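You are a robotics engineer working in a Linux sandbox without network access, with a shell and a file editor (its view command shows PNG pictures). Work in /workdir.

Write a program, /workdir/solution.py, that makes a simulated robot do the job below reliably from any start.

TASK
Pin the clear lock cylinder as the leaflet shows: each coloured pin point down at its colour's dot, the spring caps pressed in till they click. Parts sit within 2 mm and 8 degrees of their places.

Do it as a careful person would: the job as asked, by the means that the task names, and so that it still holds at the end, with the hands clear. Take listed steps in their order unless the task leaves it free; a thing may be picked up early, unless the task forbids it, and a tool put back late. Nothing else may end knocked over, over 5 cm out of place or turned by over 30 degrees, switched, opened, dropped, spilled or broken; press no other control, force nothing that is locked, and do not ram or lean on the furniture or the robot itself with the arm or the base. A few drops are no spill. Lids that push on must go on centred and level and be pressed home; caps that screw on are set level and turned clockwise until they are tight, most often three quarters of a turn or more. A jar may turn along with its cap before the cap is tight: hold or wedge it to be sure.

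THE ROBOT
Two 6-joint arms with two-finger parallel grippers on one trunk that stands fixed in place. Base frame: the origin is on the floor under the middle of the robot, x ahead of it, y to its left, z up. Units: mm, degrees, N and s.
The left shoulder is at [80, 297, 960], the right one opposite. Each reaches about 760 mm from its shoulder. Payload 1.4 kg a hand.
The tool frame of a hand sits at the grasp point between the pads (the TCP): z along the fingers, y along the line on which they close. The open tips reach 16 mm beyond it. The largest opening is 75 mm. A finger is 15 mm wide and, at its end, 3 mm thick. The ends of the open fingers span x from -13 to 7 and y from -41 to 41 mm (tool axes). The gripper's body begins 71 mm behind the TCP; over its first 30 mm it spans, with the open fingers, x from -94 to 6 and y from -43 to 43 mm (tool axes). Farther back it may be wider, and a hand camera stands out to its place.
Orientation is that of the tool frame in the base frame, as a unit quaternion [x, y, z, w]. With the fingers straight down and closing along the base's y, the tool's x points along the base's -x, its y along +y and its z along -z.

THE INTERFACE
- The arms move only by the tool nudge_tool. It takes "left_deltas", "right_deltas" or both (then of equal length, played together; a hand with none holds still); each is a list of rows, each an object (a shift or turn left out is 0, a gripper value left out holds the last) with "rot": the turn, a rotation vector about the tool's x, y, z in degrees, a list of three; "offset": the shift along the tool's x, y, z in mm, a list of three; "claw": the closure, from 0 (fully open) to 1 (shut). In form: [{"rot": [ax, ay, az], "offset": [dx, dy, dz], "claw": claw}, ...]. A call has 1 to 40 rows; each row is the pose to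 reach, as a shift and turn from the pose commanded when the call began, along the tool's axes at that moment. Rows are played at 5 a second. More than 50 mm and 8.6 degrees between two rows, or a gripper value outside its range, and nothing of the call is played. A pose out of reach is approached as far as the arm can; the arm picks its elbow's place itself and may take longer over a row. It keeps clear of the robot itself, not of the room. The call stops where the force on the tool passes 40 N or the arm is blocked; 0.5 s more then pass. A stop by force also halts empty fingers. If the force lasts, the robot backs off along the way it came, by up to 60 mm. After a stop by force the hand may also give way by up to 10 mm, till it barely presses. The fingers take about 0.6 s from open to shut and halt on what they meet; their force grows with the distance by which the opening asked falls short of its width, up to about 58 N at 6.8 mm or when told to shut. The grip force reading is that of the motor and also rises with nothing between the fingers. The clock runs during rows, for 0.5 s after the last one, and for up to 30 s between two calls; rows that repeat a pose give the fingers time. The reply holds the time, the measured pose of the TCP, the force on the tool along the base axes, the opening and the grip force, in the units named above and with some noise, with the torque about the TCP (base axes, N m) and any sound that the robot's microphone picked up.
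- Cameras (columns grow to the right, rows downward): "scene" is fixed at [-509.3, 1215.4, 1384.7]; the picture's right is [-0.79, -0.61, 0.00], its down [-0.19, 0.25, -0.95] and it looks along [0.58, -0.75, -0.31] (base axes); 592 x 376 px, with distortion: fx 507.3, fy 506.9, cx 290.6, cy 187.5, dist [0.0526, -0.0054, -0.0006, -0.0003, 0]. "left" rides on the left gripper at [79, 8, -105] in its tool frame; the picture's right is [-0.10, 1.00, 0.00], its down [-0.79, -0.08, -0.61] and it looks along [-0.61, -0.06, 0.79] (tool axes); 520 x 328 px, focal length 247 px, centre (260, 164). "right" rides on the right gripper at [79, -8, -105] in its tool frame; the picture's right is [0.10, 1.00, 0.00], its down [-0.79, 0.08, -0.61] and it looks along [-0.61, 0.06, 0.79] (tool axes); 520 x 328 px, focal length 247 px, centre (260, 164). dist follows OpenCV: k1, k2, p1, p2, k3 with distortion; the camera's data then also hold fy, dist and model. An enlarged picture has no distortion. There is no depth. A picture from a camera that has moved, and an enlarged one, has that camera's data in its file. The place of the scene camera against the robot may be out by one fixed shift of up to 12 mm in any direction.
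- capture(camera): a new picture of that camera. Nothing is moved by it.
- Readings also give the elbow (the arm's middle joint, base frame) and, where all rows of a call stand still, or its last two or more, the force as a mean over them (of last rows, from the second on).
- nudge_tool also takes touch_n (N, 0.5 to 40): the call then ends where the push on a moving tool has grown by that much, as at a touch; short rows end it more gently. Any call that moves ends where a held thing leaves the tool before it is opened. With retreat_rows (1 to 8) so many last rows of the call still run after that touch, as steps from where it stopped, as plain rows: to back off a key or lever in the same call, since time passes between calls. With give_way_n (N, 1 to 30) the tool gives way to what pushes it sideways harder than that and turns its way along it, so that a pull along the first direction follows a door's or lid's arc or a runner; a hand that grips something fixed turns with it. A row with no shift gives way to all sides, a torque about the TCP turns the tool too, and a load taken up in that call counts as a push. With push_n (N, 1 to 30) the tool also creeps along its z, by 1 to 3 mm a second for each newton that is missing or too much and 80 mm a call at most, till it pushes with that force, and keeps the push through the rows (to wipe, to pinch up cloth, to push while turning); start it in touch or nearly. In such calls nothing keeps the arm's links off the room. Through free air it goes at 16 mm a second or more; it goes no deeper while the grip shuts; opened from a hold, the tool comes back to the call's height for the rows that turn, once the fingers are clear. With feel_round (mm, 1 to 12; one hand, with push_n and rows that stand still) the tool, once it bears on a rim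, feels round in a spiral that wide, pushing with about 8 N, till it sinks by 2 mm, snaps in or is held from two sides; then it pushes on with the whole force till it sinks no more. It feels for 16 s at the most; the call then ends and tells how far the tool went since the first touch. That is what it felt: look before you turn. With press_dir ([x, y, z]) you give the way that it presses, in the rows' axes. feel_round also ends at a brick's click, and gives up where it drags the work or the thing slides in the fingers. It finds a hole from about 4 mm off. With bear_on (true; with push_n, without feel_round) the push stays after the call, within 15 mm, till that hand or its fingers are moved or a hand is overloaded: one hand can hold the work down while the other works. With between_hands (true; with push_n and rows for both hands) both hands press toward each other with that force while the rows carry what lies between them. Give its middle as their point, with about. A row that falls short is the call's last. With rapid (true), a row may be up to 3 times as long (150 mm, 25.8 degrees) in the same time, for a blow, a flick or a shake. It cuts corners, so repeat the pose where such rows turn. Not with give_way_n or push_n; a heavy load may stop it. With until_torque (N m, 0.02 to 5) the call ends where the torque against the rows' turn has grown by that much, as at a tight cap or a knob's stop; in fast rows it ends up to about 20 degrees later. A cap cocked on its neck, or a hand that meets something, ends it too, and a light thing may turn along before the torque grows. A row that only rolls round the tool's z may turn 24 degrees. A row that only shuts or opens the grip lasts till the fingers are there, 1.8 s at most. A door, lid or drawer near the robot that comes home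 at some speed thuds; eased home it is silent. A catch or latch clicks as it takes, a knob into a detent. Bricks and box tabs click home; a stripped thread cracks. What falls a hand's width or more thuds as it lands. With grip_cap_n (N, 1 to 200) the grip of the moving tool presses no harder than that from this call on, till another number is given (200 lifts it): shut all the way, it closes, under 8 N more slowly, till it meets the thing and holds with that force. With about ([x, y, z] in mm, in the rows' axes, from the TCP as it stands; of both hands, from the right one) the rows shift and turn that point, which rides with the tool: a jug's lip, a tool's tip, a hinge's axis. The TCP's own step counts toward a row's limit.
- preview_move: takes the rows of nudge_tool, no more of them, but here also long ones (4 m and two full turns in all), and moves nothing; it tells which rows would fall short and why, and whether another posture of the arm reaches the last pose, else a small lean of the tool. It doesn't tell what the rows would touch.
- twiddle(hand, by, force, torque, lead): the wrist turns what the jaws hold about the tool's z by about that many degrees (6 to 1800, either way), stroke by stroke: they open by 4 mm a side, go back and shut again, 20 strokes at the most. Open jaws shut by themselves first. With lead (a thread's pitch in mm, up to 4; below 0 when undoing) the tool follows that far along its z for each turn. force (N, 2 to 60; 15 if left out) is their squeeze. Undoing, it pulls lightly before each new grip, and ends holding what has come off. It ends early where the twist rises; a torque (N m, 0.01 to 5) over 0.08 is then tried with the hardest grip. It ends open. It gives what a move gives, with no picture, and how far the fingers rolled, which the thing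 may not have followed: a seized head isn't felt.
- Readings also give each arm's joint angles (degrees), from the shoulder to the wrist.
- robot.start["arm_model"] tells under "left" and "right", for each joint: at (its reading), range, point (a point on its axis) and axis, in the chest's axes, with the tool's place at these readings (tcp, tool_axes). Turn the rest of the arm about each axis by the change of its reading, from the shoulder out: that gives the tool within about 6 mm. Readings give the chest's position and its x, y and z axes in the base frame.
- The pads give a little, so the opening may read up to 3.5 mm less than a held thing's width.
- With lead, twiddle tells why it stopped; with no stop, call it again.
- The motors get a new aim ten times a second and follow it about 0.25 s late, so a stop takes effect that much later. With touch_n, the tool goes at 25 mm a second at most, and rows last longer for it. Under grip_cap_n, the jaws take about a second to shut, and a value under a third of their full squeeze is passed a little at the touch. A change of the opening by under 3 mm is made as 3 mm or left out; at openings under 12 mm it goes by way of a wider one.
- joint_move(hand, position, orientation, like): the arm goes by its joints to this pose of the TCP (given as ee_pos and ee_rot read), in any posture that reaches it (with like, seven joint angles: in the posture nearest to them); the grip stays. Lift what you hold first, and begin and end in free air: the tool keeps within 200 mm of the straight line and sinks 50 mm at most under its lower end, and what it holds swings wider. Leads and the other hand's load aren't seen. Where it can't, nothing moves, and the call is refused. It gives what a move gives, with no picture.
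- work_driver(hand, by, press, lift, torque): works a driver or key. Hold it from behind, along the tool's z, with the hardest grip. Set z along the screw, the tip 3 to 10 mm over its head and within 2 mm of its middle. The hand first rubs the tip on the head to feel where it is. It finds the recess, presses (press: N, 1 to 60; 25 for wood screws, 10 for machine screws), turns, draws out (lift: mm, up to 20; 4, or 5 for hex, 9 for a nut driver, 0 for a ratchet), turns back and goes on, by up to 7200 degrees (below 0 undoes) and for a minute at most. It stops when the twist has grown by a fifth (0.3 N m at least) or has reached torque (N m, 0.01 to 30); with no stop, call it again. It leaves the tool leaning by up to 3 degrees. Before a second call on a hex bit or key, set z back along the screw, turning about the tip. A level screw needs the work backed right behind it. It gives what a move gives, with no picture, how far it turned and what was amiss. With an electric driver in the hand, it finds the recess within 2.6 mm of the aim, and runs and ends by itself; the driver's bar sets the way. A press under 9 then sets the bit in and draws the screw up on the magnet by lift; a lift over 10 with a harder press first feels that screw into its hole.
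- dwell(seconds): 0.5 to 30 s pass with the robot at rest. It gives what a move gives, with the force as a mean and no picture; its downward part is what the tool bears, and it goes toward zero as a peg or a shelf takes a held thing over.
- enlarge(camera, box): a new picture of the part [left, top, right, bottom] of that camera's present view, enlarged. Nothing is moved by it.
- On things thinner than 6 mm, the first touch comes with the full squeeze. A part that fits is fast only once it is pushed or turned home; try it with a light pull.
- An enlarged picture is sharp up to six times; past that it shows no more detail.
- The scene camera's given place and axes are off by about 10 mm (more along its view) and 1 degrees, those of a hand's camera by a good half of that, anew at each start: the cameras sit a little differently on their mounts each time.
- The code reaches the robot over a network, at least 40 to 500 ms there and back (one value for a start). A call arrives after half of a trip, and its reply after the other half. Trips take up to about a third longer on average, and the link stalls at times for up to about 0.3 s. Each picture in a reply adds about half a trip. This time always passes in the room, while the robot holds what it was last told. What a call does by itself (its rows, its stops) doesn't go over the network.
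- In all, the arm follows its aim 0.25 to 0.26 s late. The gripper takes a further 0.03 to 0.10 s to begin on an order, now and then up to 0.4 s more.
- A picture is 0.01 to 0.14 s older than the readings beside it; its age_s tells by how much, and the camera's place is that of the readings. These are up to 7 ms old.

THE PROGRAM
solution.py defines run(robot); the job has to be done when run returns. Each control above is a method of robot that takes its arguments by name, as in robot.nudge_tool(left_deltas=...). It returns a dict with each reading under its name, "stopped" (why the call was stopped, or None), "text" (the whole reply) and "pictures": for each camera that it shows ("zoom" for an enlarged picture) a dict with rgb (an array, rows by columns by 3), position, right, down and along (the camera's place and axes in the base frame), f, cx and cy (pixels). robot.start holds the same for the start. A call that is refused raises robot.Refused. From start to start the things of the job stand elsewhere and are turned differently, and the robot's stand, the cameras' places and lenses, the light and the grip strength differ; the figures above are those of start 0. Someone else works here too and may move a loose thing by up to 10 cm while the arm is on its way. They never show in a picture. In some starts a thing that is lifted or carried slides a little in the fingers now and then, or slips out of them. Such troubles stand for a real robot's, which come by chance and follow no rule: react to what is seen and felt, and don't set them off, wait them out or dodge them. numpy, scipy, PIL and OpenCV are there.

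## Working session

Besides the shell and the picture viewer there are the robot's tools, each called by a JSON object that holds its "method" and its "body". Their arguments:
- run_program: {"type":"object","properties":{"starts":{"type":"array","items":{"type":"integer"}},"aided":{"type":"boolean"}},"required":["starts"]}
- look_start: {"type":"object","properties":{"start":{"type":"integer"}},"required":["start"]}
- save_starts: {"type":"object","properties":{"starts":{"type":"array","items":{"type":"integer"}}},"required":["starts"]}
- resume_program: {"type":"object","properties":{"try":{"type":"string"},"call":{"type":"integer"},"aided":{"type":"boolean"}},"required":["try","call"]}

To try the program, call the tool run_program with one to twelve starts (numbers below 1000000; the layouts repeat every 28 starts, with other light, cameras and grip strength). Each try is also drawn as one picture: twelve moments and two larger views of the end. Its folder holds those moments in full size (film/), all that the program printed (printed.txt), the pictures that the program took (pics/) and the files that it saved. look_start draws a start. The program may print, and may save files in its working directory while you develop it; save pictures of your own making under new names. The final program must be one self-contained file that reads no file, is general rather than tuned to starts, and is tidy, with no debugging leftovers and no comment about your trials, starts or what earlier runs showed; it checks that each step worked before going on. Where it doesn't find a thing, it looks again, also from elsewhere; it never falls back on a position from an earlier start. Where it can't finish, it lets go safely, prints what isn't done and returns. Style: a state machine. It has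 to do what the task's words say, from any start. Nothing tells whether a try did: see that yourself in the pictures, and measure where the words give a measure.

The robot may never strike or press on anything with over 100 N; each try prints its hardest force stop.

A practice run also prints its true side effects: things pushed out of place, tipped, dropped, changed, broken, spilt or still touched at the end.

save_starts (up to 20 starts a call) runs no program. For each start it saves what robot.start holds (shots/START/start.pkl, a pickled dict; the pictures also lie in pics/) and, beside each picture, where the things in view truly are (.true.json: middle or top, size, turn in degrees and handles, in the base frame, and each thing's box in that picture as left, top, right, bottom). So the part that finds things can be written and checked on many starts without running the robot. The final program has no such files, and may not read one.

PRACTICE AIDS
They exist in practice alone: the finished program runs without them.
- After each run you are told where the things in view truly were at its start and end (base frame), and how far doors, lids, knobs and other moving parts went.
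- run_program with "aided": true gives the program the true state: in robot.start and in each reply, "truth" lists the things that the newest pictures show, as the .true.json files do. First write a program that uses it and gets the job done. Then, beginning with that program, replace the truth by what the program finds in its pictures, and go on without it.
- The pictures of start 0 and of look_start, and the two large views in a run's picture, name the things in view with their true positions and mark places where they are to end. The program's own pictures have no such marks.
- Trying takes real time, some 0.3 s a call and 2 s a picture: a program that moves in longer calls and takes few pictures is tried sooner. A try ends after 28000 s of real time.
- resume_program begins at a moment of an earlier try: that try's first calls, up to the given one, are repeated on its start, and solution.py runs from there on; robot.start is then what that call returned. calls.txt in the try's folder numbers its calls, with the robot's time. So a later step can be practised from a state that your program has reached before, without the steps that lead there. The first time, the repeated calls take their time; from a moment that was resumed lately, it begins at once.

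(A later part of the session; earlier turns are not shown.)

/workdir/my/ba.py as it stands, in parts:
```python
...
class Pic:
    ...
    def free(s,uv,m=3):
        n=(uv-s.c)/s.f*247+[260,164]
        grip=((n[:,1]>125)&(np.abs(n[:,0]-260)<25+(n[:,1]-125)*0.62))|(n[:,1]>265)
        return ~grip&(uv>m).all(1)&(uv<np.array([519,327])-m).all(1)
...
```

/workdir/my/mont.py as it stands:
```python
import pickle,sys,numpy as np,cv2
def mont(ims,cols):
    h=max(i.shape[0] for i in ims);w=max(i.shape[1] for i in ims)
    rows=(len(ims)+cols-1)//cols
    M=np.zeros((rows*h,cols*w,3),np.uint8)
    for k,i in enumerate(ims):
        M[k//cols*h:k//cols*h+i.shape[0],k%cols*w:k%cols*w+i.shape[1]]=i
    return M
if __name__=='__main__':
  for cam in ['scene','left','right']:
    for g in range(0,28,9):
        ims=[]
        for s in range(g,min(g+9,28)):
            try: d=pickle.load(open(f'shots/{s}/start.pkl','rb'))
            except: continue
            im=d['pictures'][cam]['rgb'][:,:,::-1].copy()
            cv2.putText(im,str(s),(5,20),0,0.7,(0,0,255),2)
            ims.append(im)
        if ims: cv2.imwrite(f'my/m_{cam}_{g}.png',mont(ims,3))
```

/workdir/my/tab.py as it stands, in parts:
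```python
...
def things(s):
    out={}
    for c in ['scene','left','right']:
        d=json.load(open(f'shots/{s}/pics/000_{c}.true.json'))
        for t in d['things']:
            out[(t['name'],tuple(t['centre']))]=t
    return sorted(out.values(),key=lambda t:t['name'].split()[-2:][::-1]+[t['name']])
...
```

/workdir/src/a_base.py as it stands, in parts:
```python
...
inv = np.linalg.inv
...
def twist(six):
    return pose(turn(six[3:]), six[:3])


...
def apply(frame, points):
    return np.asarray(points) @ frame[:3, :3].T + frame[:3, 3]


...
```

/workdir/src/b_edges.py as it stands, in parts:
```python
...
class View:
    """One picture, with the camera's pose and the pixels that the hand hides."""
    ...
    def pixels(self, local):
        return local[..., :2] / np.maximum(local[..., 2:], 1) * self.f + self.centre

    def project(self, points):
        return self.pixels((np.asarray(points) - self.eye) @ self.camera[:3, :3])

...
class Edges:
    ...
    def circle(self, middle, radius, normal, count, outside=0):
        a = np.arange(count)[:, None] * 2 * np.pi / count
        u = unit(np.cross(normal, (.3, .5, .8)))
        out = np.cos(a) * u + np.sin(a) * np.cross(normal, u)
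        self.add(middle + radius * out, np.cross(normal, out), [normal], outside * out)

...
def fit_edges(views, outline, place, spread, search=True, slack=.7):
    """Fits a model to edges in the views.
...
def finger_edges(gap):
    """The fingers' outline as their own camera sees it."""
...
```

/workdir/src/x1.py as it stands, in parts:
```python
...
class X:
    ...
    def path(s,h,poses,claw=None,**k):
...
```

```bash
cd /workdir && cat src/d_arm.py src/dev.py && tail -n 90 solution.py
```

```text
# ---------------------------------------------------------------- one arm

FULL_GAP = 75
STIFFNESS = np.radians([80, 80, 80, 12, 12, 12])       # N m for each degree of a joint


class Trouble(Exception):
    """A step did not work out."""


class Arm:
    """One arm with its camera: learns where the hand truly is and moves it in the kit's frame."""

    # What the arm's readings leave out: joint zeros, camera mount, shoulder place, sag,
    # play, and a remainder that fades as the joints move on.
    ZERO, MOUNT, SHOULDER, SAG, PLAY, REST = (slice(6 * k, 6 * k + 6) for k in range(6))
    USUAL = np.r_[np.zeros(18), 0, .05, .02, .5, .4, 0, -.17, -.05, 0, -.03, -.03, -.06, np.zeros(6)]
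    DOUBT = np.r_[.6, .6, .6, 3, 3, 3, 5, 5, 6, 1, 1, 1, 15, 15, 15, .4, .4, 4,
                  .001, .05, .1, .3, .3, .001, .08, .03, .03, .04, .04, .04,
                  .12, .05, .05, .1, .1, .1]

    def __init__(self, robot, name):
        self.robot, self.name = robot, name
        self.side = 1 if name == 'left' else -1
        start = robot.start
        first_joint = np.array(start['arm_model'][name]['point'][0]) * (1, 1, 0)
        self.shoulder = pose(at=np.round(start['chest position']) + first_joint)
        self.in_kit = None
        self.errors, self.spread = self.USUAL.copy(), np.diag(self.DOUBT**2)
        self.friction = np.array([.25, .85, .55, .65, .5, .4])
        self.droop = np.zeros(6)
        self.way = np.zeros(6)
        self.q = self.aim = self.joints(start)
        self.gap = start[name + '_finger_gap']
        self.reply = start
        picture = start['pictures'][name]
        axes = Rotation.from_matrix(np.array([picture[k] for k in ('right', 'down', 'along')]).T)
        self.mount = inv(self.read_pose(start)) @ pose(axes.as_matrix(), picture['position'])
        self.lens = self.mount.copy()
        self.held = None

    # ---- readings

    def read_pose(self, reply):
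        return pose(Rotation.from_quat(reply[self.name + '_ee_rot']).as_matrix(),
                    reply[self.name + '_ee_pos'])

    def joints(self, reply):
        """The joint angles, made finer by the tool's pose in the same reply."""
        a, s = reply[self.name + '_joint angles'], self.side
        q = np.array([-s * a[0], a[1], a[3], a[4], s * (a[5] - 90), -s * a[6]])
        model, read = self.shoulder @ forward(q), self.read_pose(reply)
        weight = 1 / np.array([.08, .08, .08, .04, .04, .04])
        miss = weight * np.r_[read[:3, 3] - model[:3, 3], turn_of(read @ inv(model))]
        slopes = jacobian(q) * weight[:, None]
        return q + np.linalg.solve(slopes.T @ slopes + np.eye(6) / .035**2, slopes.T @ miss)

    def note(self, reply):
        q = self.joints(reply)
        moved = q - self.q
        self.way = np.clip(self.way + moved * (np.abs(moved) > .04) / .15, -1, 1)
        keep = np.ones(len(self.errors))
        keep[self.REST] = np.exp(-.01 - np.abs(moved) / 3 - np.abs(moved).max() / 20)
        self.errors = self.errors * keep
        self.spread = self.spread * np.outer(keep, keep) + np.diag((1 - keep**2) * self.DOUBT**2)
        self.q, self.gap, self.reply = q, reply[self.name + '_finger_gap'], reply

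    def strain(self):
        """How far each joint is held off its aim, beyond what friction explains."""
        off = self.aim + self.droop - self.q
        return off - np.clip(off, -1.3 * self.friction, 1.3 * self.friction)

    # ---- where the hand truly is

    def bent(self, q, errors, torque):
        return (q + errors[self.ZERO] + errors[self.SAG] * torque + errors[self.PLAY] * self.way
                + errors[self.REST] - .07 * self.strain())

    def camera(self, errors=None, torque=None):
        errors = self.errors if errors is None else errors
        torque = gravity_torque(self.q) if torque is None else torque
        return (self.in_kit @ twist(errors[self.SHOULDER]) @ forward(self.bent(self.q, errors, torque))
                @ self.mount @ twist(errors[self.MOUNT]))

    def ends(self):
        """The fixed frames before and after the arm's chain of joints."""
        return (self.in_kit @ twist(self.errors[self.SHOULDER]),
                self.mount @ twist(self.errors[self.MOUNT]) @ inv(self.lens))

    def tool(self, q=None):
        """The true pose of the tool, now or at other joint readings."""
        q = self.q if q is None else q
        root, tip = self.ends()
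        return root @ forward(self.bent(q, self.errors, gravity_torque(q))) @ tip

    def solve(self, tool):
        """The joint readings at which the tool truly has a pose (roughly, for a stack of poses)."""
        root, tip = self.ends()
        q = inverse(inv(root) @ tool @ inv(tip))
        near = q - self.errors[self.ZERO] if q.ndim == 1 and not np.isnan(q).any() else self.q
        return q - self.bent(0, self.errors, gravity_torque(near))

    def camera_slopes(self):
        torque = gravity_torque(self.q)
        back = inv(self.camera(torque=torque))
        steps = np.array([back @ self.camera(self.errors + .001 * e, torque)
                          for e in np.eye(len(self.errors))])
        return np.c_[steps[:, :3, 3], np.degrees(steps[:, (2, 0, 1), (1, 2, 0)])].T / .001

    def learn(self, seen, information):
        """Takes a camera pose, found with this much information, into the arm's errors."""
        noise = inv(information + 1e-6 * np.eye(6)) + np.diag([.1, .1, .1, .02, .02, .02])**2
        before = self.errors
        for _ in range(3):
            slopes, step = self.camera_slopes(), inv(self.camera()) @ seen
            miss = np.r_[step[:3, 3], turn_of(step)]
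            gain = self.spread @ slopes.T @ inv(slopes @ self.spread @ slopes.T + noise)
            self.errors = before + gain @ (miss + slopes @ (self.errors - before))
            if norm(miss) < 3:
                break
        self.spread = self.spread - gain @ slopes @ self.spread
        self.spread = (self.spread + self.spread.T) / 2

    # ---- looking

    def view_of(self, picture):
        margin = 7 if np.array_equal(self.lens, self.mount) else 1
        hidden = [apply(inv(self.lens), hull) for hull in hand_hulls(self.gap, margin)]
        return View(picture, None if self.in_kit is None else self.camera(), hidden)

    def snap(self):
        return self.view_of(self.robot.capture(camera=self.name)['pictures'][self.name])

    def enlarge(self, pixel, times):
        size = np.array(self.robot.start['pictures'][self.name]['rgb'].shape[1::-1])
        half = size / times / 2
        middle = np.clip(pixel, half, size - half)
        box = np.rint(np.r_[middle - half, middle + half]).astype(int).tolist()
        return self.view_of(self.robot.enlarge(camera=self.name, box=box)['pictures']['zoom'])

    def close_up(self, wide, point, span):
        """An enlarged view, span mm high, round a point of the wide view."""
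        return self.enlarge(wide.project(point), np.clip(wide.size[1] / span / wide.scale(point), 1.2, 6))

    def locate(self, views):
        """Corrects the hand's place by views taken just now; tells whether they matched the kit."""
        slopes, camera = self.camera_slopes(), self.camera()
        spread = slopes @ self.spread @ slopes.T + np.diag([.15, .15, .15, .03, .03, .03])**2
        for widen in (1, 12):
            x, information, self.match = fit_camera(views, camera, spread * widen)
            if self.match > .42:
                break
        else:
            return False
        if widen > 1:
            self.spread[self.REST, self.REST] += widen * np.diag(self.DOUBT[self.REST]**2)
        unbiased = x + np.linalg.solve(information + 1e-3 * np.eye(6), inv(spread * widen) @ x)
        self.learn(camera @ twist(unbiased), information)
        for view in views:
            view.camera = self.camera()
        return True

    def look(self):
        view = self.snap()
        self.locate([view])
        return view

    # ---- moving

    def anchor(self):
        """Makes the present pose the commanded one, so that the aim is known exactly."""
        here = self.shoulder @ forward(self.q)
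        self.aim = self.q
        try:
            self.note(self.robot.joint_move(
                hand=self.name, position=here[:3, 3].tolist(),
                orientation=Rotation.from_matrix(here[:3, :3]).as_quat().tolist(),
                like=self.reply[self.name + '_joint angles']))
        except self.robot.Refused:
            pass

    def play(self, aims, gap=None, **options):
        """Sends joint aims as rows; tells whether all of them were played."""
        for first in range(0, len(aims), 40):
            batch, back = aims[first:first + 40], inv(forward(self.aim))
            steps = [back @ forward(aim) for aim in batch]
            rows = [dict(rot=turn_of(s).tolist(), offset=s[:3, 3].tolist()) for s in steps]
            if gap is not None:
                for row in rows:
                    row['claw'] = float(np.clip(1 - gap / FULL_GAP, 0, 1))
            reply = self.robot.nudge_tool(**{self.name + '_deltas': rows}, **options)
            self.aim = batch[-1]
            self.note(reply)
            if reply['stopped'] or 'short by' in reply['text']:
                self.anchor()
                return False
        return True

    def follow(self, path, gap=None, push=np.zeros(6)):
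        """Takes the joints along a path, aiming past it by what friction holds them back."""
        aims, at = [], self.q
        lead = np.clip((self.aim + self.droop - self.q) / self.friction, -.5, .5)
        path = np.array(path)
        moving = np.abs(path - at).max(0) > .03
        for k, q in enumerate(path):
            ahead = path[min(k + 1, len(path) - 1)] - at
            lead = np.where(moving & (np.abs(ahead) > .01), np.sign(ahead), lead)
            aims.append(q - self.droop + lead * self.friction + push)
            at = q
        return self.play(aims, gap)

    def travel(self, goal, gap=None, pace=30):
        """Goes by the joints to other joint readings, easing in and out."""
        poses = [forward(self.q + (goal - self.q) * s) for s in np.linspace(0, 1, 9)]
        stride = max(max(norm(a[:3, 3] - b[:3, 3]) / pace, norm(turn_of(inv(a) @ b)) * 5 / pace)
                     for a, b in zip(poses, poses[1:]))
        return self.follow([self.q + (goal - self.q) * s for s in eased(8 * stride)], gap)

    def glide(self, goal, pace=12, gap=None):
        """Takes the tool along a straight line to a pose."""
        here = self.tool()
        rows = max(norm(goal[:3, 3] - here[:3, 3]) / pace, norm(turn_of(inv(here) @ goal)) / 4)
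        path = [self.solve(between(here, goal, s)) for s in eased(rows)]
        if joint_room(np.array(path)).min() < -2.5:
            raise Trouble(f'the {self.name} hand cannot reach')
        return self.follow(path, gap)

    def miss(self, goal, point):
        here = self.tool()
        return np.r_[apply(goal, point) - apply(here, point), turn_of(goal @ inv(here))]

    def trim(self, goal, point=(0, 0, 0), within=(.6, .6, 1.2), turned=1.2, tries=6):
        """Works a point of the tool to its goal with the few joints that serve best.

        A joint at rest jumps when it breaks free, so each one that moves adds some scatter.
        """
        weight = 1 / np.r_[within, np.broadcast_to(turned, 3)]
        extra = np.zeros(6)
        for _ in range(tries):
            miss = self.miss(goal, point) * weight
            if np.abs(miss).max() < 1:
                return True
            axes = np.kron(np.eye(2), self.ends()[0][:3, :3])
            step = fewest_joints(axes @ jacobian(self.q, point) * weight[:, None], miss,
                                 .17 * self.friction)
            before, way = self.q, np.sign(step)
            extra = np.where(extra * way > 0, extra, 0)
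            resting = np.clip(self.aim + self.droop - self.q, -.5 * self.friction, .5 * self.friction)
            aim = self.q - self.droop + np.where(way, step + way * self.friction + extra, resting)
            if not self.play([aim - .5 * step, aim - .15 * step, aim]):
                return False
            extra += np.where((self.q - before) * way < .3 * np.abs(step), .2 * way * self.friction, 0)
        return np.abs(self.miss(goal, point) * weight).max() < 1

    def grip(self, gap, force=200):
        self.play([self.aim], gap, grip_cap_n=force)


def eased(rows):
    """Shares of a way that would take so many rows at full pace, with a soft start and end."""
    count = int(np.ceil(rows)) + 3
    speed = np.minimum(1, np.minimum(np.arange(1, count + 1) / 2.5, np.arange(count, 0, -1) / 4.5))
    return np.cumsum(speed) / speed.sum()


def fewest_joints(slopes, miss, scatter):
    """The joint step with the least expected miss, counting each moved joint's scatter."""
    best, least = None, np.inf
    for chosen in list(itertools.product((0, 1), repeat=6))[1:]:
        used = slopes * chosen
        step = np.linalg.solve(used.T @ used + .02 * np.eye(6), used.T @ miss)
        stuck = np.abs(step) < 1.2 * scatter
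        cost = ((miss - used @ step)**2).sum() + ((used * scatter * (1 + stuck))**2).sum()
        if cost < least:
            best, least = step, cost
    return best


# ---- development harness (not part of the final program)
import sys as _sys, pickle as _pk, time as _tm, os as _os, traceback as _tb
np.set_printoptions(precision=2,suppress=True,linewidth=220)
cv2.setNumThreads(1)
class Rec:
    def __init__(s,robot):
        s._r=robot;s.start=robot.start;s.Refused=robot.Refused;s.n=0;s.truth=robot.start.get('truth');s._f=open('log.pk','wb');s.t=0
        _pk.dump(('start',{},robot.start),s._f)
    def __getattr__(s,name):
        if name.startswith('_'): raise AttributeError(name)
        def f(**k):
            s.n+=1
            try: r=getattr(s._r,name)(**k)
            except s.Refused as e: print('#%d REFUSED'%s.n,name,e);raise
            s.truth=r.get('truth',s.truth);s.t=r.get('time',s.t)
            _pk.dump((name,k,{**r,'pictures':{}}),s._f)
            if r['stopped'] or 'short by' in r['text']: print('#%d STOP'%s.n,r['stopped'],[l for l in r['text'].split('\n') if 'short' in l])
            for l in r['text'].split('\n'):
                if 'sound' in l or 'heard' in l: print('#%d'%s.n,l)
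            return r
        return f
def dev(main):
    def run(robot):
        out=_sys.stdout;_sys.stdout=open('out.txt','w',buffering=1);t=_tm.time();global R;R=Rec(robot)
        try: main(R)
        except Exception: _tb.print_exc(file=_sys.stdout);print('CRASH',_tb.format_exc()[-300:],file=out)
        print('calls',R.n,'real %.0f cpu %.0f'%(_tm.time()-t,_tm.process_time()));R._f.close();_sys.stdout=out
    return run
def D(*a): print('#%d'%R.n,*[round(float(x),2) if isinstance(x,(float,np.floating)) else x for x in a])
def save(name,obj): _pk.dump(obj,open(name+'.pkl','wb'))
def vd(v): return dict(v.__dict__)
            extra += np.where((self.q - before) * way < .3 * np.abs(step), .2 * way * self.friction, 0)
        return np.abs(self.miss(goal, point) * weight).max() < 1

    def grip(self, gap, force=200):
        self.play([self.aim], gap, grip_cap_n=force)


def eased(rows):
    """Shares of a way that would take so many rows at full pace, with a soft start and end."""
    count = int(np.ceil(rows)) + 3
    speed = np.minimum(1, np.minimum(np.arange(1, count + 1) / 2.5, np.arange(count, 0, -1) / 4.5))
    return np.cumsum(speed) / speed.sum()


def fewest_joints(slopes, miss, scatter):
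    """The joint step with the least expected miss, counting each moved joint's scatter."""
    best, least = None, np.inf
    for chosen in list(itertools.product((0, 1), repeat=6))[1:]:
        used = slopes * chosen
        step = np.linalg.solve(used.T @ used + .02 * np.eye(6), used.T @ miss)
        stuck = np.abs(step) < 1.2 * scatter
        cost = ((miss - used @ step)**2).sum() + ((used * scatter * (1 + stuck))**2).sum()
        if cost < least:
            best, least = step, cost
    return best


# ---- development harness (not part of the final program)
import sys as _sys, pickle as _pk, time as _tm, os as _os, traceback as _tb
np.set_printoptions(precision=2,suppress=True,linewidth=220)
cv2.setNumThreads(1)
class Rec:
    def __init__(s,robot):
        s._r=robot;s.start=robot.start;s.Refused=robot.Refused;s.n=0;s.truth=robot.start.get('truth');s._f=open('log.pk','wb');s.t=0
        _pk.dump(('start',{},robot.start),s._f)
    def __getattr__(s,name):
        if name.startswith('_'): raise AttributeError(name)
        def f(**k):
            s.n+=1
            try: r=getattr(s._r,name)(**k)
            except s.Refused as e: print('#%d REFUSED'%s.n,name,e);raise
            s.truth=r.get('truth',s.truth);s.t=r.get('time',s.t)
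            _pk.dump((name,k,{**r,'pictures':{}}),s._f)
            if r['stopped'] or 'short by' in r['text']: print('#%d STOP'%s.n,r['stopped'],[l for l in r['text'].split('\n') if 'short' in l])
            for l in r['text'].split('\n'):
                if 'sound' in l or 'heard' in l: print('#%d'%s.n,l)
            return r
        return f
def dev(main):
    def run(robot):
        out=_sys.stdout;_sys.stdout=open('out.txt','w',buffering=1);t=_tm.time();global R;R=Rec(robot)
        try: main(R)
        except Exception: _tb.print_exc(file=_sys.stdout);print('CRASH',_tb.format_exc()[-300:],file=out)
        print('calls',R.n,'real %.0f cpu %.0f'%(_tm.time()-t,_tm.process_time()));R._f.close();_sys.stdout=out
    return run
def D(*a): print('#%d'%R.n,*[round(float(x),2) if isinstance(x,(float,np.floating)) else x for x in a])
def save(name,obj): _pk.dump(obj,open(name+'.pkl','wb'))
def vd(v): return dict(v.__dict__)
@dev
def run(robot):
    arms=[Arm(robot,'left'),Arm(robot,'right')]
    PARK=lambda a:np.array([45*a.side,0,100,70,0,0.])
    for a in arms: a.anchor();a.travel(PARK(a),0)
    F=[];V=[]
    for a in arms:
        for az in (-25,-40,-10):
            a.travel(np.array([az*a.side-(10 if a.side<0 else 0)*a.side,22,88,76,0,0.]))
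            v=a.snap();v.camera=shifted(a.shoulder@forward(a.q)@a.mount,(0,0,-740))
            c=find_kit(v);D('kit',c is not None)
            if c is not None: break
        a.in_kit=shifted(a.shoulder,c[:3,3]-v.camera[:3,3]-(0,0,740))
        x,I,sh=fit_camera([v],c,np.diag([1,1,1,.2,.2,.2])**2);a.learn(c@twist(x),I);D(sh,a.in_kit[:3,3])
        rng=np.random.default_rng(0);n=0
        while n<10:
            aim=np.array([rng.uniform(-120,0),rng.uniform(100,260) if a.side>0 else rng.uniform(-120,60),11])
            Rr=attitude(rng.uniform(-100,100),rng.uniform(-25,15),rng.normal()*8);d=Rr@[-0.45,0,0.89];c=Rr@[79,0,-105]
            q=a.solve(pose(Rr,aim+d*(rng.uniform(185,220)+c[2]-11)/d[2]-c))
            if joint_room(q)<2 or q[2]>135 or abs(q[4])>40 or np.abs(q-a.q).max()>25+10*n: continue
            g=[0,75,55][n%3];n+=1;a.travel(q,g);b=a.tool();v=a.look();D(a.name,'dq',a.q-q,'match',a.match,'corr',(inv(b)@a.tool())[:3,3]);V.append(vd(v))
            z=a.enlarge((260,185),2.2);F.append((a.name,a.gap,a.mount,vd(z)))
        D(a.errors.reshape(-1,6))
        T=pose(attitude(-35*a.side,35),(-5,40,185))
        a.travel(a.solve(T),12)
        for rep in range(8):
            T=pose(attitude(-35*a.side,35),(-5,40+rng.normal()*20,165))
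            a.glide(shifted(T,(0,0,25)));a.glide(T,5);m=a.miss(T,(0,0,20));n0=robot.n
            okk=a.trim(T,(0,0,20),(.5,.5,1.2));m1=a.miss(T,(0,0,20));n1=robot.n;V.append(vd(a.look()))
            D('glide',m[:3],'trim',okk,n1-n0,m1[:3],'seen',a.miss(T,(0,0,20)),a.match)
        a.glide(shifted(T,(0,0,40)));a.travel(PARK(a))
    save('F',F);save('V',V)
```

View /workdir/start0/pics/000_scene.png

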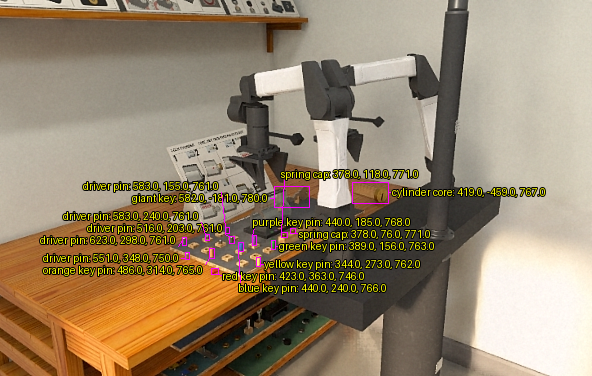

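```bash
cd /workdir && cat my/m.py my/tab.py && ls runs/010_start9 runs/010_start9/pics | head -40 && cat runs/010_start9/out.txt | head -70
```

```text
import sys,cv2,glob
sys.path.insert(0,'/workdir/my')
from mont import mont
# m.py out cols scale files...
out,cols,sc=sys.argv[1],int(sys.argv[2]),float(sys.argv[3])
ims=[]
for f in sys.argv[4:]:
    im=cv2.imread(f)
    if sc!=1: im=cv2.resize(im,None,fx=sc,fy=sc,interpolation=cv2.INTER_AREA if sc<1 else cv2.INTER_CUBIC)
    cv2.putText(im,f.split('/')[-1][:-4],(3,13),0,0.45,(0,0,255),1)
    ims.append(im)
cv2.imwrite('/workdir/my/'+out+'.png',mont(ims,cols))
import json,sys,pickle
def things(s):
    out={}
    for c in ['scene','left','right']:
        d=json.load(open(f'shots/{s}/pics/000_{c}.true.json'))
        for t in d['things']:
            out[(t['name'],tuple(t['centre']))]=t
    return sorted(out.values(),key=lambda t:t['name'].split()[-2:][::-1]+[t['name']])
if __name__=='__main__':
  for s in map(int,sys.argv[1:]):
    d=pickle.load(open(f'shots/{s}/start.pkl','rb'))
    print('---',s,d['chest position'],d['left_ee_pos'],d['right_ee_pos'],d['pictures']['scene']['position'])
    for t in things(s):
        print(t['name'][:10],*[int(x) for x in t['centre']],'yaw',int(t['yaw']),'t',t['tilt'],[int(x) for x in t['foot_top_z']], t['size'][2] if 'key pin' in t['name'] else '',end=' | ')
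    print()
runs/010_start9:
F.pkl
V.pkl
calls.txt
film
film.png
log.pk
out.txt
pics
printed.txt
solution.py

runs/010_start9/pics:
000_left.json
000_left.png
000_right.json
000_right.png
000_scene.json
000_scene.png
007_left.json
007_left.png
010_left.json
010_left.png
011_zoom.json
011_zoom.png
013_left.json
013_left.png
014_zoom.json
014_zoom.png
017_left.json
017_left.png
018_zoom.json
018_zoom.png
020_left.json
020_left.png
021_zoom.json
021_zoom.png
024_left.json
024_left.png
025_zoom.json
#6 kit True
#6 0.87 [-446.64  294.19  212.23]
#8 left dq [-0.2   0.01 -0.05 -0.23  0.19  0.  ] match 0.85 corr [-0.92  0.38 -1.27]
#11 left dq [ 0.09  0.4   0.03  0.23 -0.03  0.04] match 0.83 corr [0.46 0.02 0.9 ]
#14 left dq [-0.05  0.4   0.05 -0.09  0.12 -0.33] match 0.81 corr [ 0.31 -0.2   0.58]
#17 left dq [-0.08 -0.02  0.33  0.04 -0.08 -0.11] match 0.8 corr [ 0.88  0.41 -0.03]
#20 left dq [ 0.04  0.05  0.2  -0.35  0.02  0.1 ] match 0.88 corr [-0.74 -0.6   0.11]
#23 left dq [ 0.1  -0.07 -0.02 -0.06  0.17 -0.04] match 0.84 corr [-0.67  0.37 -0.01]
#26 left dq [ 0.04  0.3  -0.    0.25 -0.07 -0.05] match 0.9 corr [0.55 0.4  0.52]
#29 left dq [-0.03  0.23 -0.26 -0.3   0.02 -0.11] match 0.85 corr [-0.17  0.73 -0.17]
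#32 left dq [-0.02 -0.23  0.43 -0.02  0.01 -0.07] match 0.88 corr [0.24 0.15 0.8 ]
#35 left dq [ 0.14  0.09  0.02 -0.35 -0.21  0.05] match 0.85 corr [-0.1  -0.21  0.03]
#36 [[ -0.02  -0.1   -0.27  -3.93   2.17   0.77]
 [  0.76   1.03  -0.81   0.77  -0.33  -0.26]
 [-10.76   1.44   5.17  -0.02  -0.59  -0.33]
 [ -0.     0.06  -0.01   0.34   0.32  -0.  ]
 [ -0.15  -0.04  -0.01  -0.04  -0.04  -0.06]
 [ -0.04  -0.    -0.01  -0.02   0.04   0.03]]
#40 glide [-0.31  0.06 -0.42] trim True 0 [-0.31  0.06 -0.42] seen [-1.06  0.62 -0.59  0.11  0.03  0.05] 0.61
#43 glide [-0.16 -0.2  -0.03] trim True 0 [-0.16 -0.2  -0.03] seen [-0.38  0.17 -0.26 -0.08  0.01 -0.08] 0.65
#46 glide [-0.43 -0.09 -0.06] trim True 0 [-0.43 -0.09 -0.06] seen [-0.6   0.11 -0.06 -0.17  0.03  0.43] 0.67
#49 glide [-0.09 -0.45  0.85] trim True 0 [-0.09 -0.45  0.85] seen [-0.07 -0.39  0.71 -0.03 -0.24 -0.02] 0.6
#53 glide [-0.78 -0.56 -0.76] trim True 1 [-0.33  0.28 -0.59] seen [-0.37  0.05 -0.58  0.16 -0.13 -0.13] 0.64
#56 glide [ 0.25 -0.35  0.37] trim True 0 [ 0.25 -0.35  0.37] seen [ 0.23 -0.33  0.34 -0.05 -0.35 -0.21] 0.58
#59 glide [ 0.44 -0.25  0.15] trim True 0 [ 0.44 -0.25  0.15] seen [ 0.37 -0.37  0.13 -0.11 -0.02  0.08] 0.62
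#64 glide [ 0.9  -0.47  1.66] trim True 2 [-0.09 -0.18 -0.07] seen [ 0.39  0.06  0.25  0.13 -0.4  -0.12] 0.6
#68 kit True
#68 0.59 [-434.06 -309.96  231.06]
#70 right dq [ 0.04 -0.07  0.26  0.04 -0.1   0.12] match 0.71 corr [ 1.17 -1.93  2.68]
#73 right dq [ 0.07  0.4  -0.16  0.03 -0.11  0.03] match 0.75 corr [0.74 1.75 1.85]
#76 right dq [ 0.06 -0.2   0.49 -0.15 -0.14 -0.25] match 0.61 corr [-2.04 -0.01 -1.12]
#79 right dq [ 0.03  0.24  0.07 -0.08 -0.11  0.11] match 0.62 corr [0.2  2.44 0.81]
#82 right dq [ 0.05 -0.03  0.12  0.03 -0.19  0.17] match 0.63 corr [ 0.5   0.35 -0.37]
#85 right dq [ 0.1   0.06  0.14 -0.07 -0.13  0.02] match 0.75 corr [ 0.1  -0.04  0.33]
#88 right dq [-0.02  0.15  0.1   0.06  0.15 -0.14] match 0.7 corr [-1.05  0.59 -0.99]
#91 right dq [-0.04  0.22  0.15  0.07  0.21  0.02] match 0.79 corr [-1.06  0.01 -0.08]
#94 right dq [-0.08  0.28 -0.18  0.01  0.19 -0.28] match 0.77 corr [-0.5  -0.05  0.46]
#97 right dq [ 0.03  0.15  0.04  0.07  0.   -0.19] match 0.74 corr [-0.87  0.19 -0.15]
#98 [[ 0.04 -0.08  0.44  3.58  0.79 -0.42]
 [-0.22 -2.6  -3.71 -0.03 -0.28  0.17]
 [12.08  8.26 -8.83 -0.64 -0.79 -0.26]
 [-0.    0.06  0.11  0.36  0.49 -0.  ]
 [-0.15 -0.08  0.01 -0.05 -0.06 -0.05]
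 [-0.05 -0.01 -0.01 -0.06 -0.03 -0.02]]
#103 glide [1.51 0.83 1.31] trim True 1 [ 0.36 -0.11  1.07] seen [-0.38 -0.35 -0.33 -0.06  0.29 -0.14] 0.73
#106 glide [ 0.22  0.23 -0.63] trim True 0 [ 0.22  0.23 -0.63] seen [ 0.26  0.17 -0.86 -0.05 -0.05 -0.05] 0.73
#111 glide [1.28 0.42 1.98] trim True 2 [ 0.11 -0.03 -0.26] seen [-0.05  0.32 -0.2   0.33 -0.01 -0.21] 0.73
#116 glide [ 0.7   0.76 -0.02] trim True 2 [-0.17 -0.23  0.7 ] seen [-0.58 -0.15  0.33 -0.25 -0.11  0.25] 0.73
#120 glide [0.01 0.83 0.55] trim True 1 [0.47 0.27 0.48] seen [ 0.21 -0.02  0.04 -0.17 -0.29 -0.12] 0.71
#127 glide [0.77 0.23 1.75] trim True 4 [0.23 0.18 0.16] seen [ 0.3  -0.19 -0.12 -0.02 -0.23  0.3 ] 0.72
#132 glide [ 0.85  0.5  -0.09] trim True 2 [ 0.28  0.25 -0.75] seen [-0.48  1.03 -0.85  0.27  0.23 -0.17] 0.7
#136 glide [ 2.   -0.36  0.49] trim True 1 [ 0.43 -0.13  0.99] seen [ 0.54 -0.38  0.67 -0.07  0.18 -0.02] 0.77
calls 138 real 101 cpu 4
```

```bash
cd /workdir && P=runs/010_start9/pics && python3 my/m.py a 3 1 $P/007_left.png $P/010_left.png $P/011_zoom.png $P/014_zoom.png $P/018_zoom.png $P/021_zoom.png $(ls $P/*_left.png | tail -n 1) $(ls $P/*_right.png | tail -n 1) $(ls $P/*_right.png | head -n 3 | tail -n 1)
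```

```text
(no output)
```

View /workdir/my/a.png

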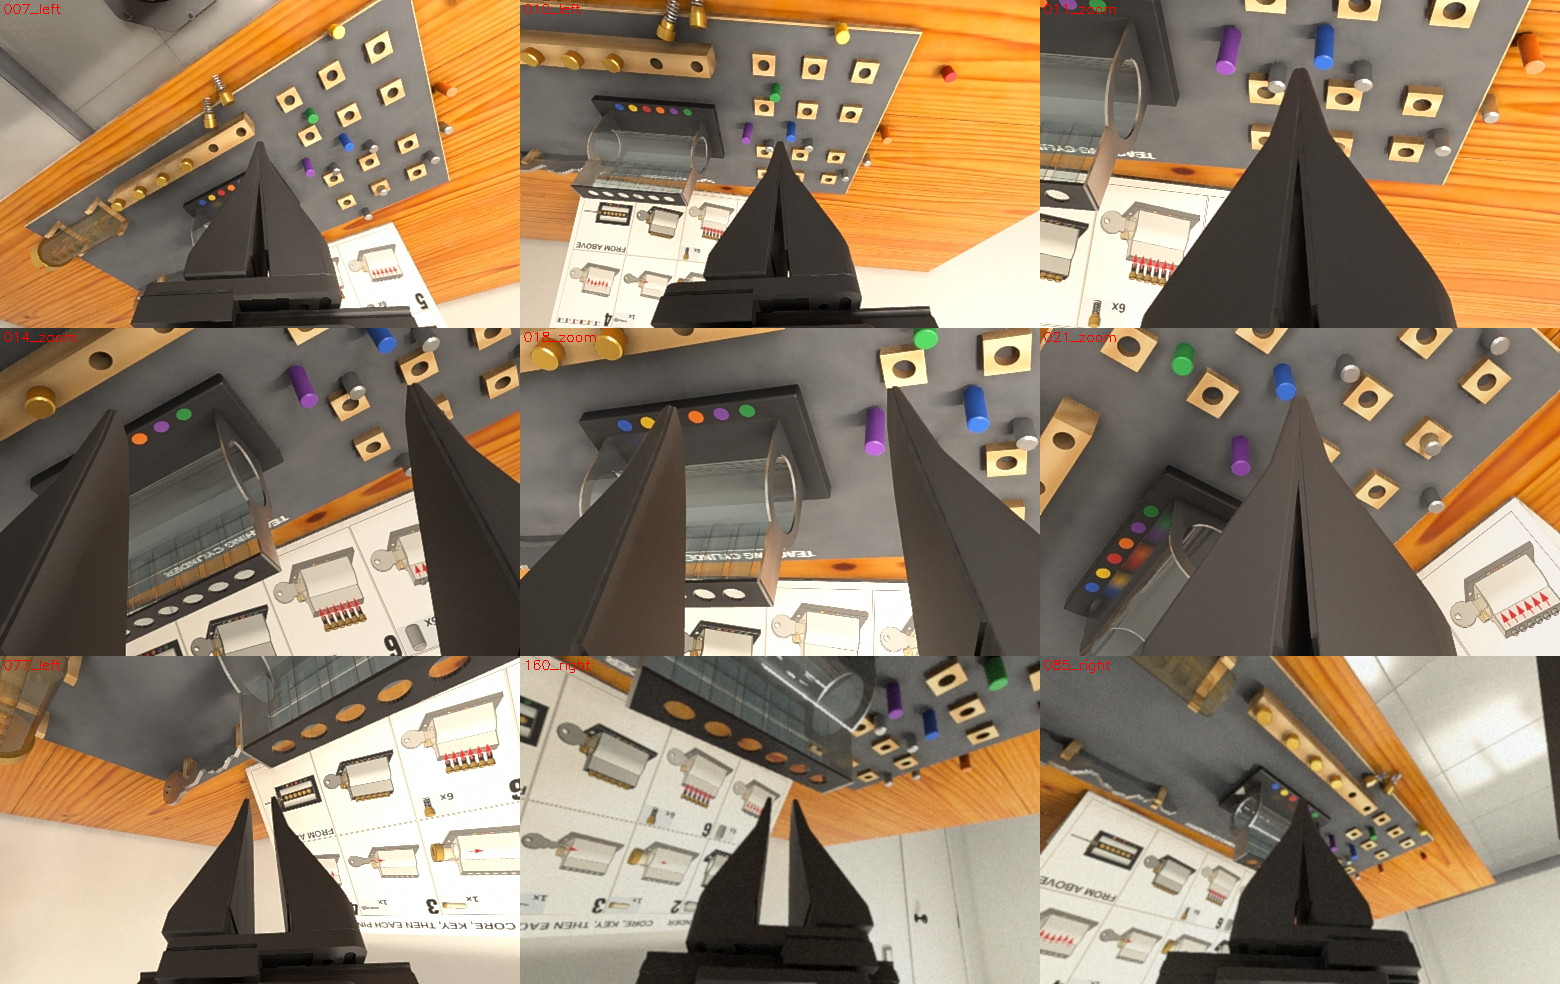

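```bash
cd /workdir && cat > my/lib.py <<'EOF'
import sys,os,pickle,glob,json,time
sys.path.insert(0,'/workdir/my')
from mont import mont
for _f in sorted(glob.glob('/workdir/src/[a-h]_*.py')):
    exec(compile(open(_f).read(),_f,'exec'))
np.set_printoptions(precision=2,suppress=True,linewidth=220)
def mkview(d):
    v=View.__new__(View);v.__dict__.update(d);return v
def load(p): return pickle.load(open(p,'rb'))
def canvas(v,s=2): return cv2.resize(v.rgb[:,:,::-1].copy(),None,fx=s,fy=s,interpolation=cv2.INTER_CUBIC)
def dots(im,px,s=2,col=(0,255,0),r=1):
    for p in px:
        if np.abs(p).max()<1e4: cv2.circle(im,tuple(np.rint(((p+.5)*s-.5)*16).astype(int).tolist()),int(r*16),col,-1,cv2.LINE_AA,4)
def show(ims,cols,name='a'): cv2.imwrite('/workdir/my/%s.png'%name,mont(ims,cols))
def logs(d):
    f=open(d+'/log.pk','rb');o=[]
    while True:
        try:o.append(pickle.load(f))
        except Exception:return o
EOF
cat > my/t.py <<'EOF'
exec(open('/workdir/my/lib.py').read())
F=load('runs/010_start9/F.pkl')
ims=[]
for hand in ('left','right'):
    L=[f for f in F if f[0]==hand];mount=L[0][2]
    vs=[]
    for f in L:
        v=mkview(f[3]);v.free[:]=1;v.gap=f[1];vs.append(v)
    print([v.gap for v in vs])
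    x,I,sh=fit_edges(vs,lambda e,x,v:finger_edges(v.gap),lambda x,v:inv(mount@twist(x)),np.diag([4,4,5,.6,.6,.6])**2)
    print(hand,x,sh)
    for v in vs[3:5]:
        im=canvas(v,1.5);im=(255*(im/255.)**.6).astype(np.uint8);dots(im,v.pixels(apply(inv(mount@twist(x)),finger_edges(v.gap)[:,0])),1.5);ims.append(im)
show(ims,2)
EOF
python3 my/t.py
```

```text
[0.0, 74.5, 54.6, 0.0, 74.9, 54.9, 0.0, 74.9, 54.9, 0.0]
left [-0.49  0.48 -1.66 -1.03  0.25 -0.11] 0.39456239393355635
[0.0, 74.9, 54.9, 0.0, 74.9, 54.9, 0.0, 74.5, 54.6, 0.0]
right [-0.82  1.18 -4.79 -0.59  0.07  0.1 ] 0.3771056319811342
```

View /workdir/my/a.png

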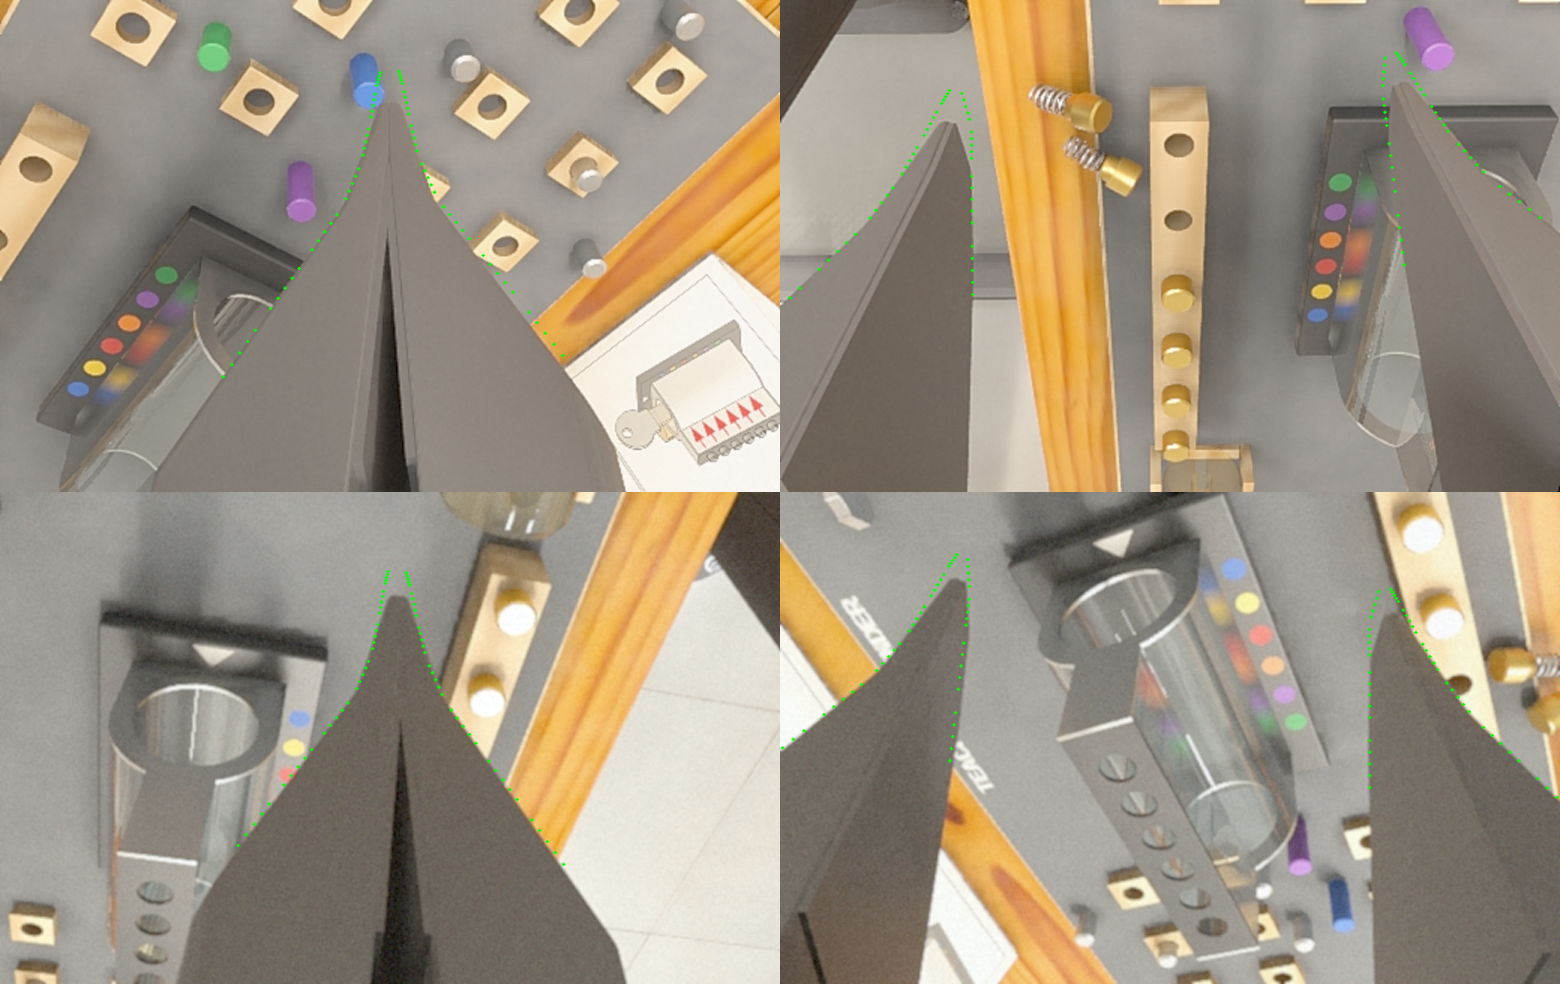

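```bash
cd /workdir && ls runs/009_start3/pics runs/008_start3/pics | grep png | tr '\n' ' '; tail -n 32 runs/009_start3/solution.py; python3 my/m.py a 3 1 $(ls runs/009_start3/pics/*zoom.png | head -9)
```

```text
000_left.png 000_right.png 000_scene.png 000_left.png 000_right.png 000_scene.png 041_right.png 042_zoom.png 043_right.png 044_zoom.png 045_right.png 046_zoom.png 047_right.png 048_zoom.png 080_scene.png         h='left'
        sh(h,jm(h,x.cmd[h]),'jm')
        T=tool([500,150,900],0,20);q=ik(h,T)
        sh(h,x.moveq(h,q,hold=0,show=False,claw=.8),'go')
        rng=np.random.default_rng(0);B=np.array([.4,1.,.8,.8,.5,.5]);s=np.array([1,1,1,-1,1,1])
        for rep in range(4):
            q=q+rng.normal(size=6)*.3
            sh(h,x.path(h,[fk(h,q+B*np.cos(i*np.pi/2)*(1.6-i*.06)*[1,1,-1,1,-1,1]) for i in range(20)]+[fk(h,q)]),'dither')
        for prof in ([3,3,2.5,2,1.5,1,.5,0],[3,3,1,0],[3,3,1,.8,.6,.4,.3,.2,.1,0]):
          for rep in range(4):
            q=q+rng.normal(size=6)*.2
            sh(h,x.path(h,[fk(h,q-s*B*a) for a in prof]),'re%d'%len(prof))
        T=x.cmd[h]
        for rep in range(4):
            T=pose(p=rng.normal(size=3)*.7)@T
            sh(h,x.path(h,[pose(p=[0,0,a])@T for a in [12,24,24,20,16,12,8,4,0]]),'updown')
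        for rep in range(3): sh(h,x.path(h,[pose(p=[0,0,-a])@x.cmd[h] for a in [2,4,6]]),'down')
        T=tool([400,110,900],0,0);x.move(h,T);h='right';jm(h,x.cmd[h])
        x.move(h,tool([400,-60,900],80,35),claw=0)
        P=tcp('left',x.last)
        for o,z in [((0,0,-80),1.4),((-10,0,-20),4),((0,0,0),6),((85,0,-112),6)]: x.zoomat(h,(P@np.r_[o,1])[:3],z)
        x.moveq(h,PARK[h])
        h='left';x.move(h,tool([450,330,800],0,0),claw=1)
        r=x.move(h,tool([450,330,700],0,0),touch_n=6,hold=0);print(r['text'][:200])
        sh(h,x.call('dwell',seconds=1))
        x.cmd[h]=tcp(h,x.last);T=x.cmd[h].copy();T[2,3]+=40;x.move(h,T)
        sh(h,jm(h,x.cmd[h]),'jm')
        for z in (770,760,750,740,730,720,700,680): x.move(h,tool([450,330,z],0,0))
        x.move(h,tool([450,330,850],0,0));x.move(h,tool([650,330,850],0,65))
        for z in (820,810,800,790,780,770,760,750): x.move(h,tool([650,330,z],0,65))
        x.call('capture',camera='scene')
    finally: x.save();sys.stdout.flush()
```

View /workdir/my/a.png

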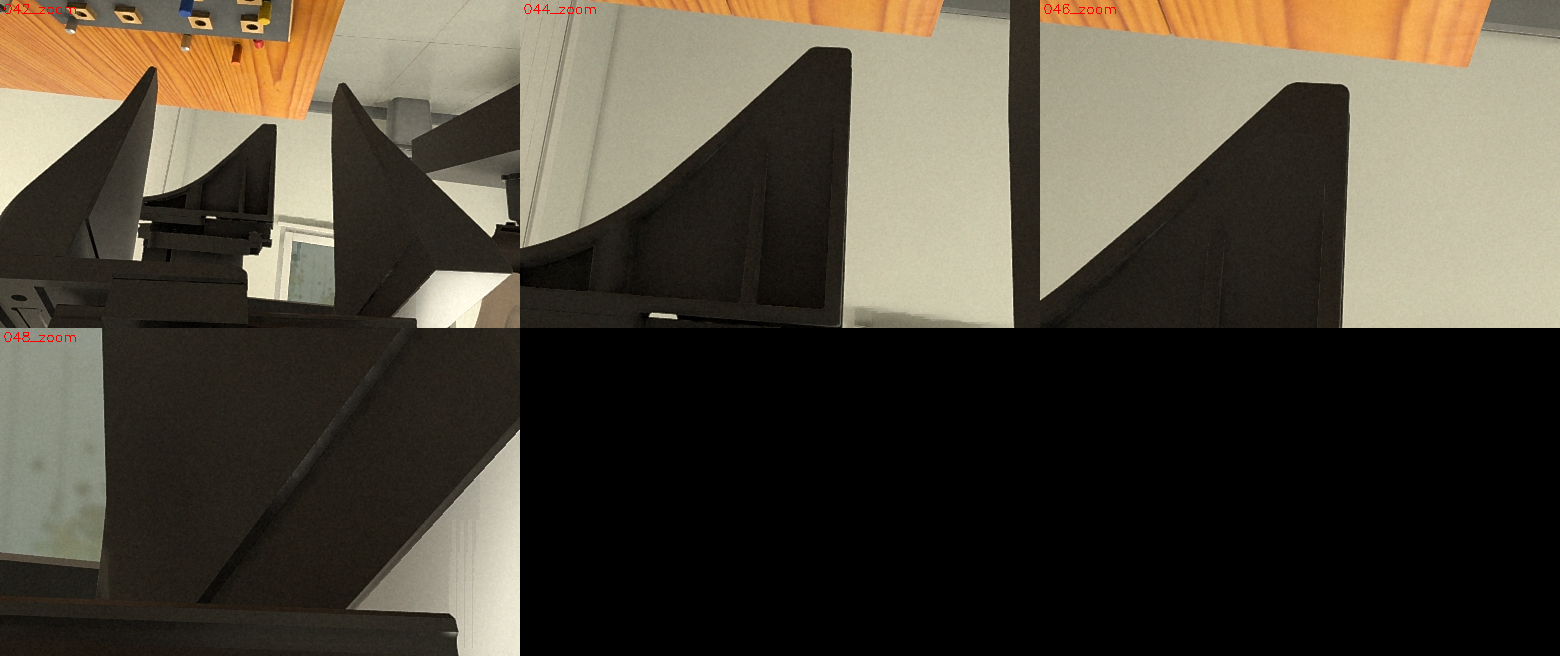

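```bash
cd /workdir && cat > my/t.py <<'EOF'
exec(open('/workdir/my/lib.py').read())
from scipy.optimize import least_squares
F=load('runs/010_start9/F.pkl')
M=dict(left=[0.76,1.03,-0.81,0.77,-0.33,-0.26],right=[-0.22,-2.6,-3.71,-0.03,-0.28,0.17])
px=dict(left=[(948-780,121),(1402-780,84),(391,102)],right=[(958-780,578-492),(1391-780,613-492),(397,596-492)])
for hand in ('left','right'):
    L=[f for f in F if f[0]==hand];mount=L[0][2];v=mkview(L[4][3]);v.camera=mount@twist(M[hand])
    P=(np.array(px[hand])+.5)/1.5-.5
    r=least_squares(lambda p:(v.project(p+np.array([[0,-38.2,0],[0,38.2,0],[0,0,0]]))-P).ravel(),np.zeros(3))
    print(hand,r.x,r.fun,mount[:3,3])
EOF
python3 my/t.py; cat runs/009_start3/printed.txt | tail -n 30 | cut -c1-220
```

```text
left [7.36 0.28 9.8 ] [ 0.04 -0.16  0.03 -0.21 -0.06  0.37] [  79.09    7.17 -104.63]
right [ 7.71 -0.33 13.76] [-0.19  0.77 -0.09 -0.67  0.29 -0.12] [  79.96   -7.87 -105.07]
```

```bash
cd /workdir && cat > my/t.py <<'EOF'
import sys;sys.path.insert(0,'my')
from tab import things
import numpy as np
for s in range(28):
    T=things(s);k=[t for t in T if 'giant' in t['name']]
    if not k: print(s,'nokey');continue
    o=np.array([k[0]['centre'][0]-82,k[0]['centre'][1]+181,740])
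    out=[]
    for t in T:
        c=(np.array(t['centre'])-o).astype(int)
        if 'core' in t['name'] or t['tilt']>10: out.append('%s %d,%d,%d y%d t%d'%(t['name'].split()[0][:3] if 'core' not in t['name'] else 'CORE',*c,t['yaw'],t['tilt']))
    print(s,o[:2].astype(int),len(T),' | '.join(out))
EOF
python3 my/t.py
```

```text
0 [500   0] 16 CORE -81,-459,27 y166 t12 | red -77,363,6 y176 t90
1 [600 -50] 16 spr -204,107,7 y-19 t84 | CORE -21,-260,37 y21 t2 | dri 21,351,6 y-6 t90 | dri 74,355,6 y-179 t90
2 [550  50] 16 spr -174,110,7 y173 t84 | CORE -127,-276,35 y178 t0
3 [ 550 -150] 16 spr -147,134,18 y-88 t84 | CORE -58,-268,38 y-159 t2 | red -121,352,6 y5 t90
4 [ 500 -150] 16 spr -152,77,18 y107 t84 | CORE -39,-236,37 y73 t2 | dri -7,250,17 y71 t90
5 [500   0] 16 spr -101,149,18 y87 t84 | CORE -19,-244,37 y125 t2 | dri -21,350,6 y-180 t90
6 [ 500 -100] 16 spr -196,105,7 y-3 t84 | CORE -5,-240,37 y-109 t2 | dri 15,208,19 y5 t69
7 [ 500 -150] 16 spr -132,151,18 y4 t84 | spr -145,69,18 y8 t84 | CORE -16,-261,35 y-92 t0
8 [ 500 -100] 16 spr -192,35,7 y44 t84 | CORE 14,-245,37 y73 t2
9 [500   0] 16 spr -170,123,14 y-178 t57 | spr -157,93,17 y139 t78 | CORE -105,-204,40 y-90 t0
10 [500  50] 16 spr -148,125,18 y43 t84 | CORE -70,-283,37 y-9 t2
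11 [ 550 -100] 16 CORE -105,-204,40 y-90 t0 | gre -177,171,6 y-88 t90 | yel -172,242,6 y92 t90
12 [450   0] 16 spr -90,152,18 y24 t84 | CORE -25,-316,33 y89 t8
13 [ 500 -100] 16 spr -188,181,7 y108 t84 | CORE -105,-204,40 y-90 t0
14 [450   0] 16 CORE 31,-268,35 y-91 t0
15 [ 600 -100] 16 spr -164,123,14 y172 t53 | CORE -105,-204,40 y-90 t0
16 [500 -50] 16 spr -146,108,18 y29 t84 | CORE -48,-277,37 y-170 t2 | dri -2,355,6 y-180 t90 | dri 118,358,6 y-180 t90
17 [500   0] 16 CORE -12,-244,37 y58 t2
18 [ 450 -100] 16 CORE -134,-209,37 y16 t3
19 [ 600 -100] 16 CORE -105,-204,40 y-90 t0 | yel -172,219,6 y-89 t90
20 [ 600 -100] 16 spr -169,103,7 y160 t84 | CORE -105,-204,40 y-90 t0 | dri -9,235,17 y-92 t90
21 [500   0] 16 spr -203,56,7 y-142 t84 | CORE -105,-204,40 y-90 t0
22 [ 500 -150] 16 spr -80,147,18 y42 t84 | CORE -11,-258,37 y-156 t2
23 [600   0] 16 spr -108,142,18 y18 t84 | spr -164,17,15 y-165 t117 | CORE -105,-204,40 y-90 t0
24 [550 -50] 16 spr -172,97,13 y149 t60 | CORE -35,-280,37 y10 t2 | dri 97,352,6 y-5 t90
25 [550   0] 16 spr -147,84,18 y66 t84 | CORE -125,-285,35 y150 t0
26 [ 550 -150] 16 spr -146,115,18 y4 t84 | spr -190,60,7 y-21 t84 | CORE 17,-234,37 y-96 t2
27 [600 -50] 16 spr -149,112,18 y30 t84 | CORE -127,-197,35 y-170 t0 | pur -54,220,22 y53 t67
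```

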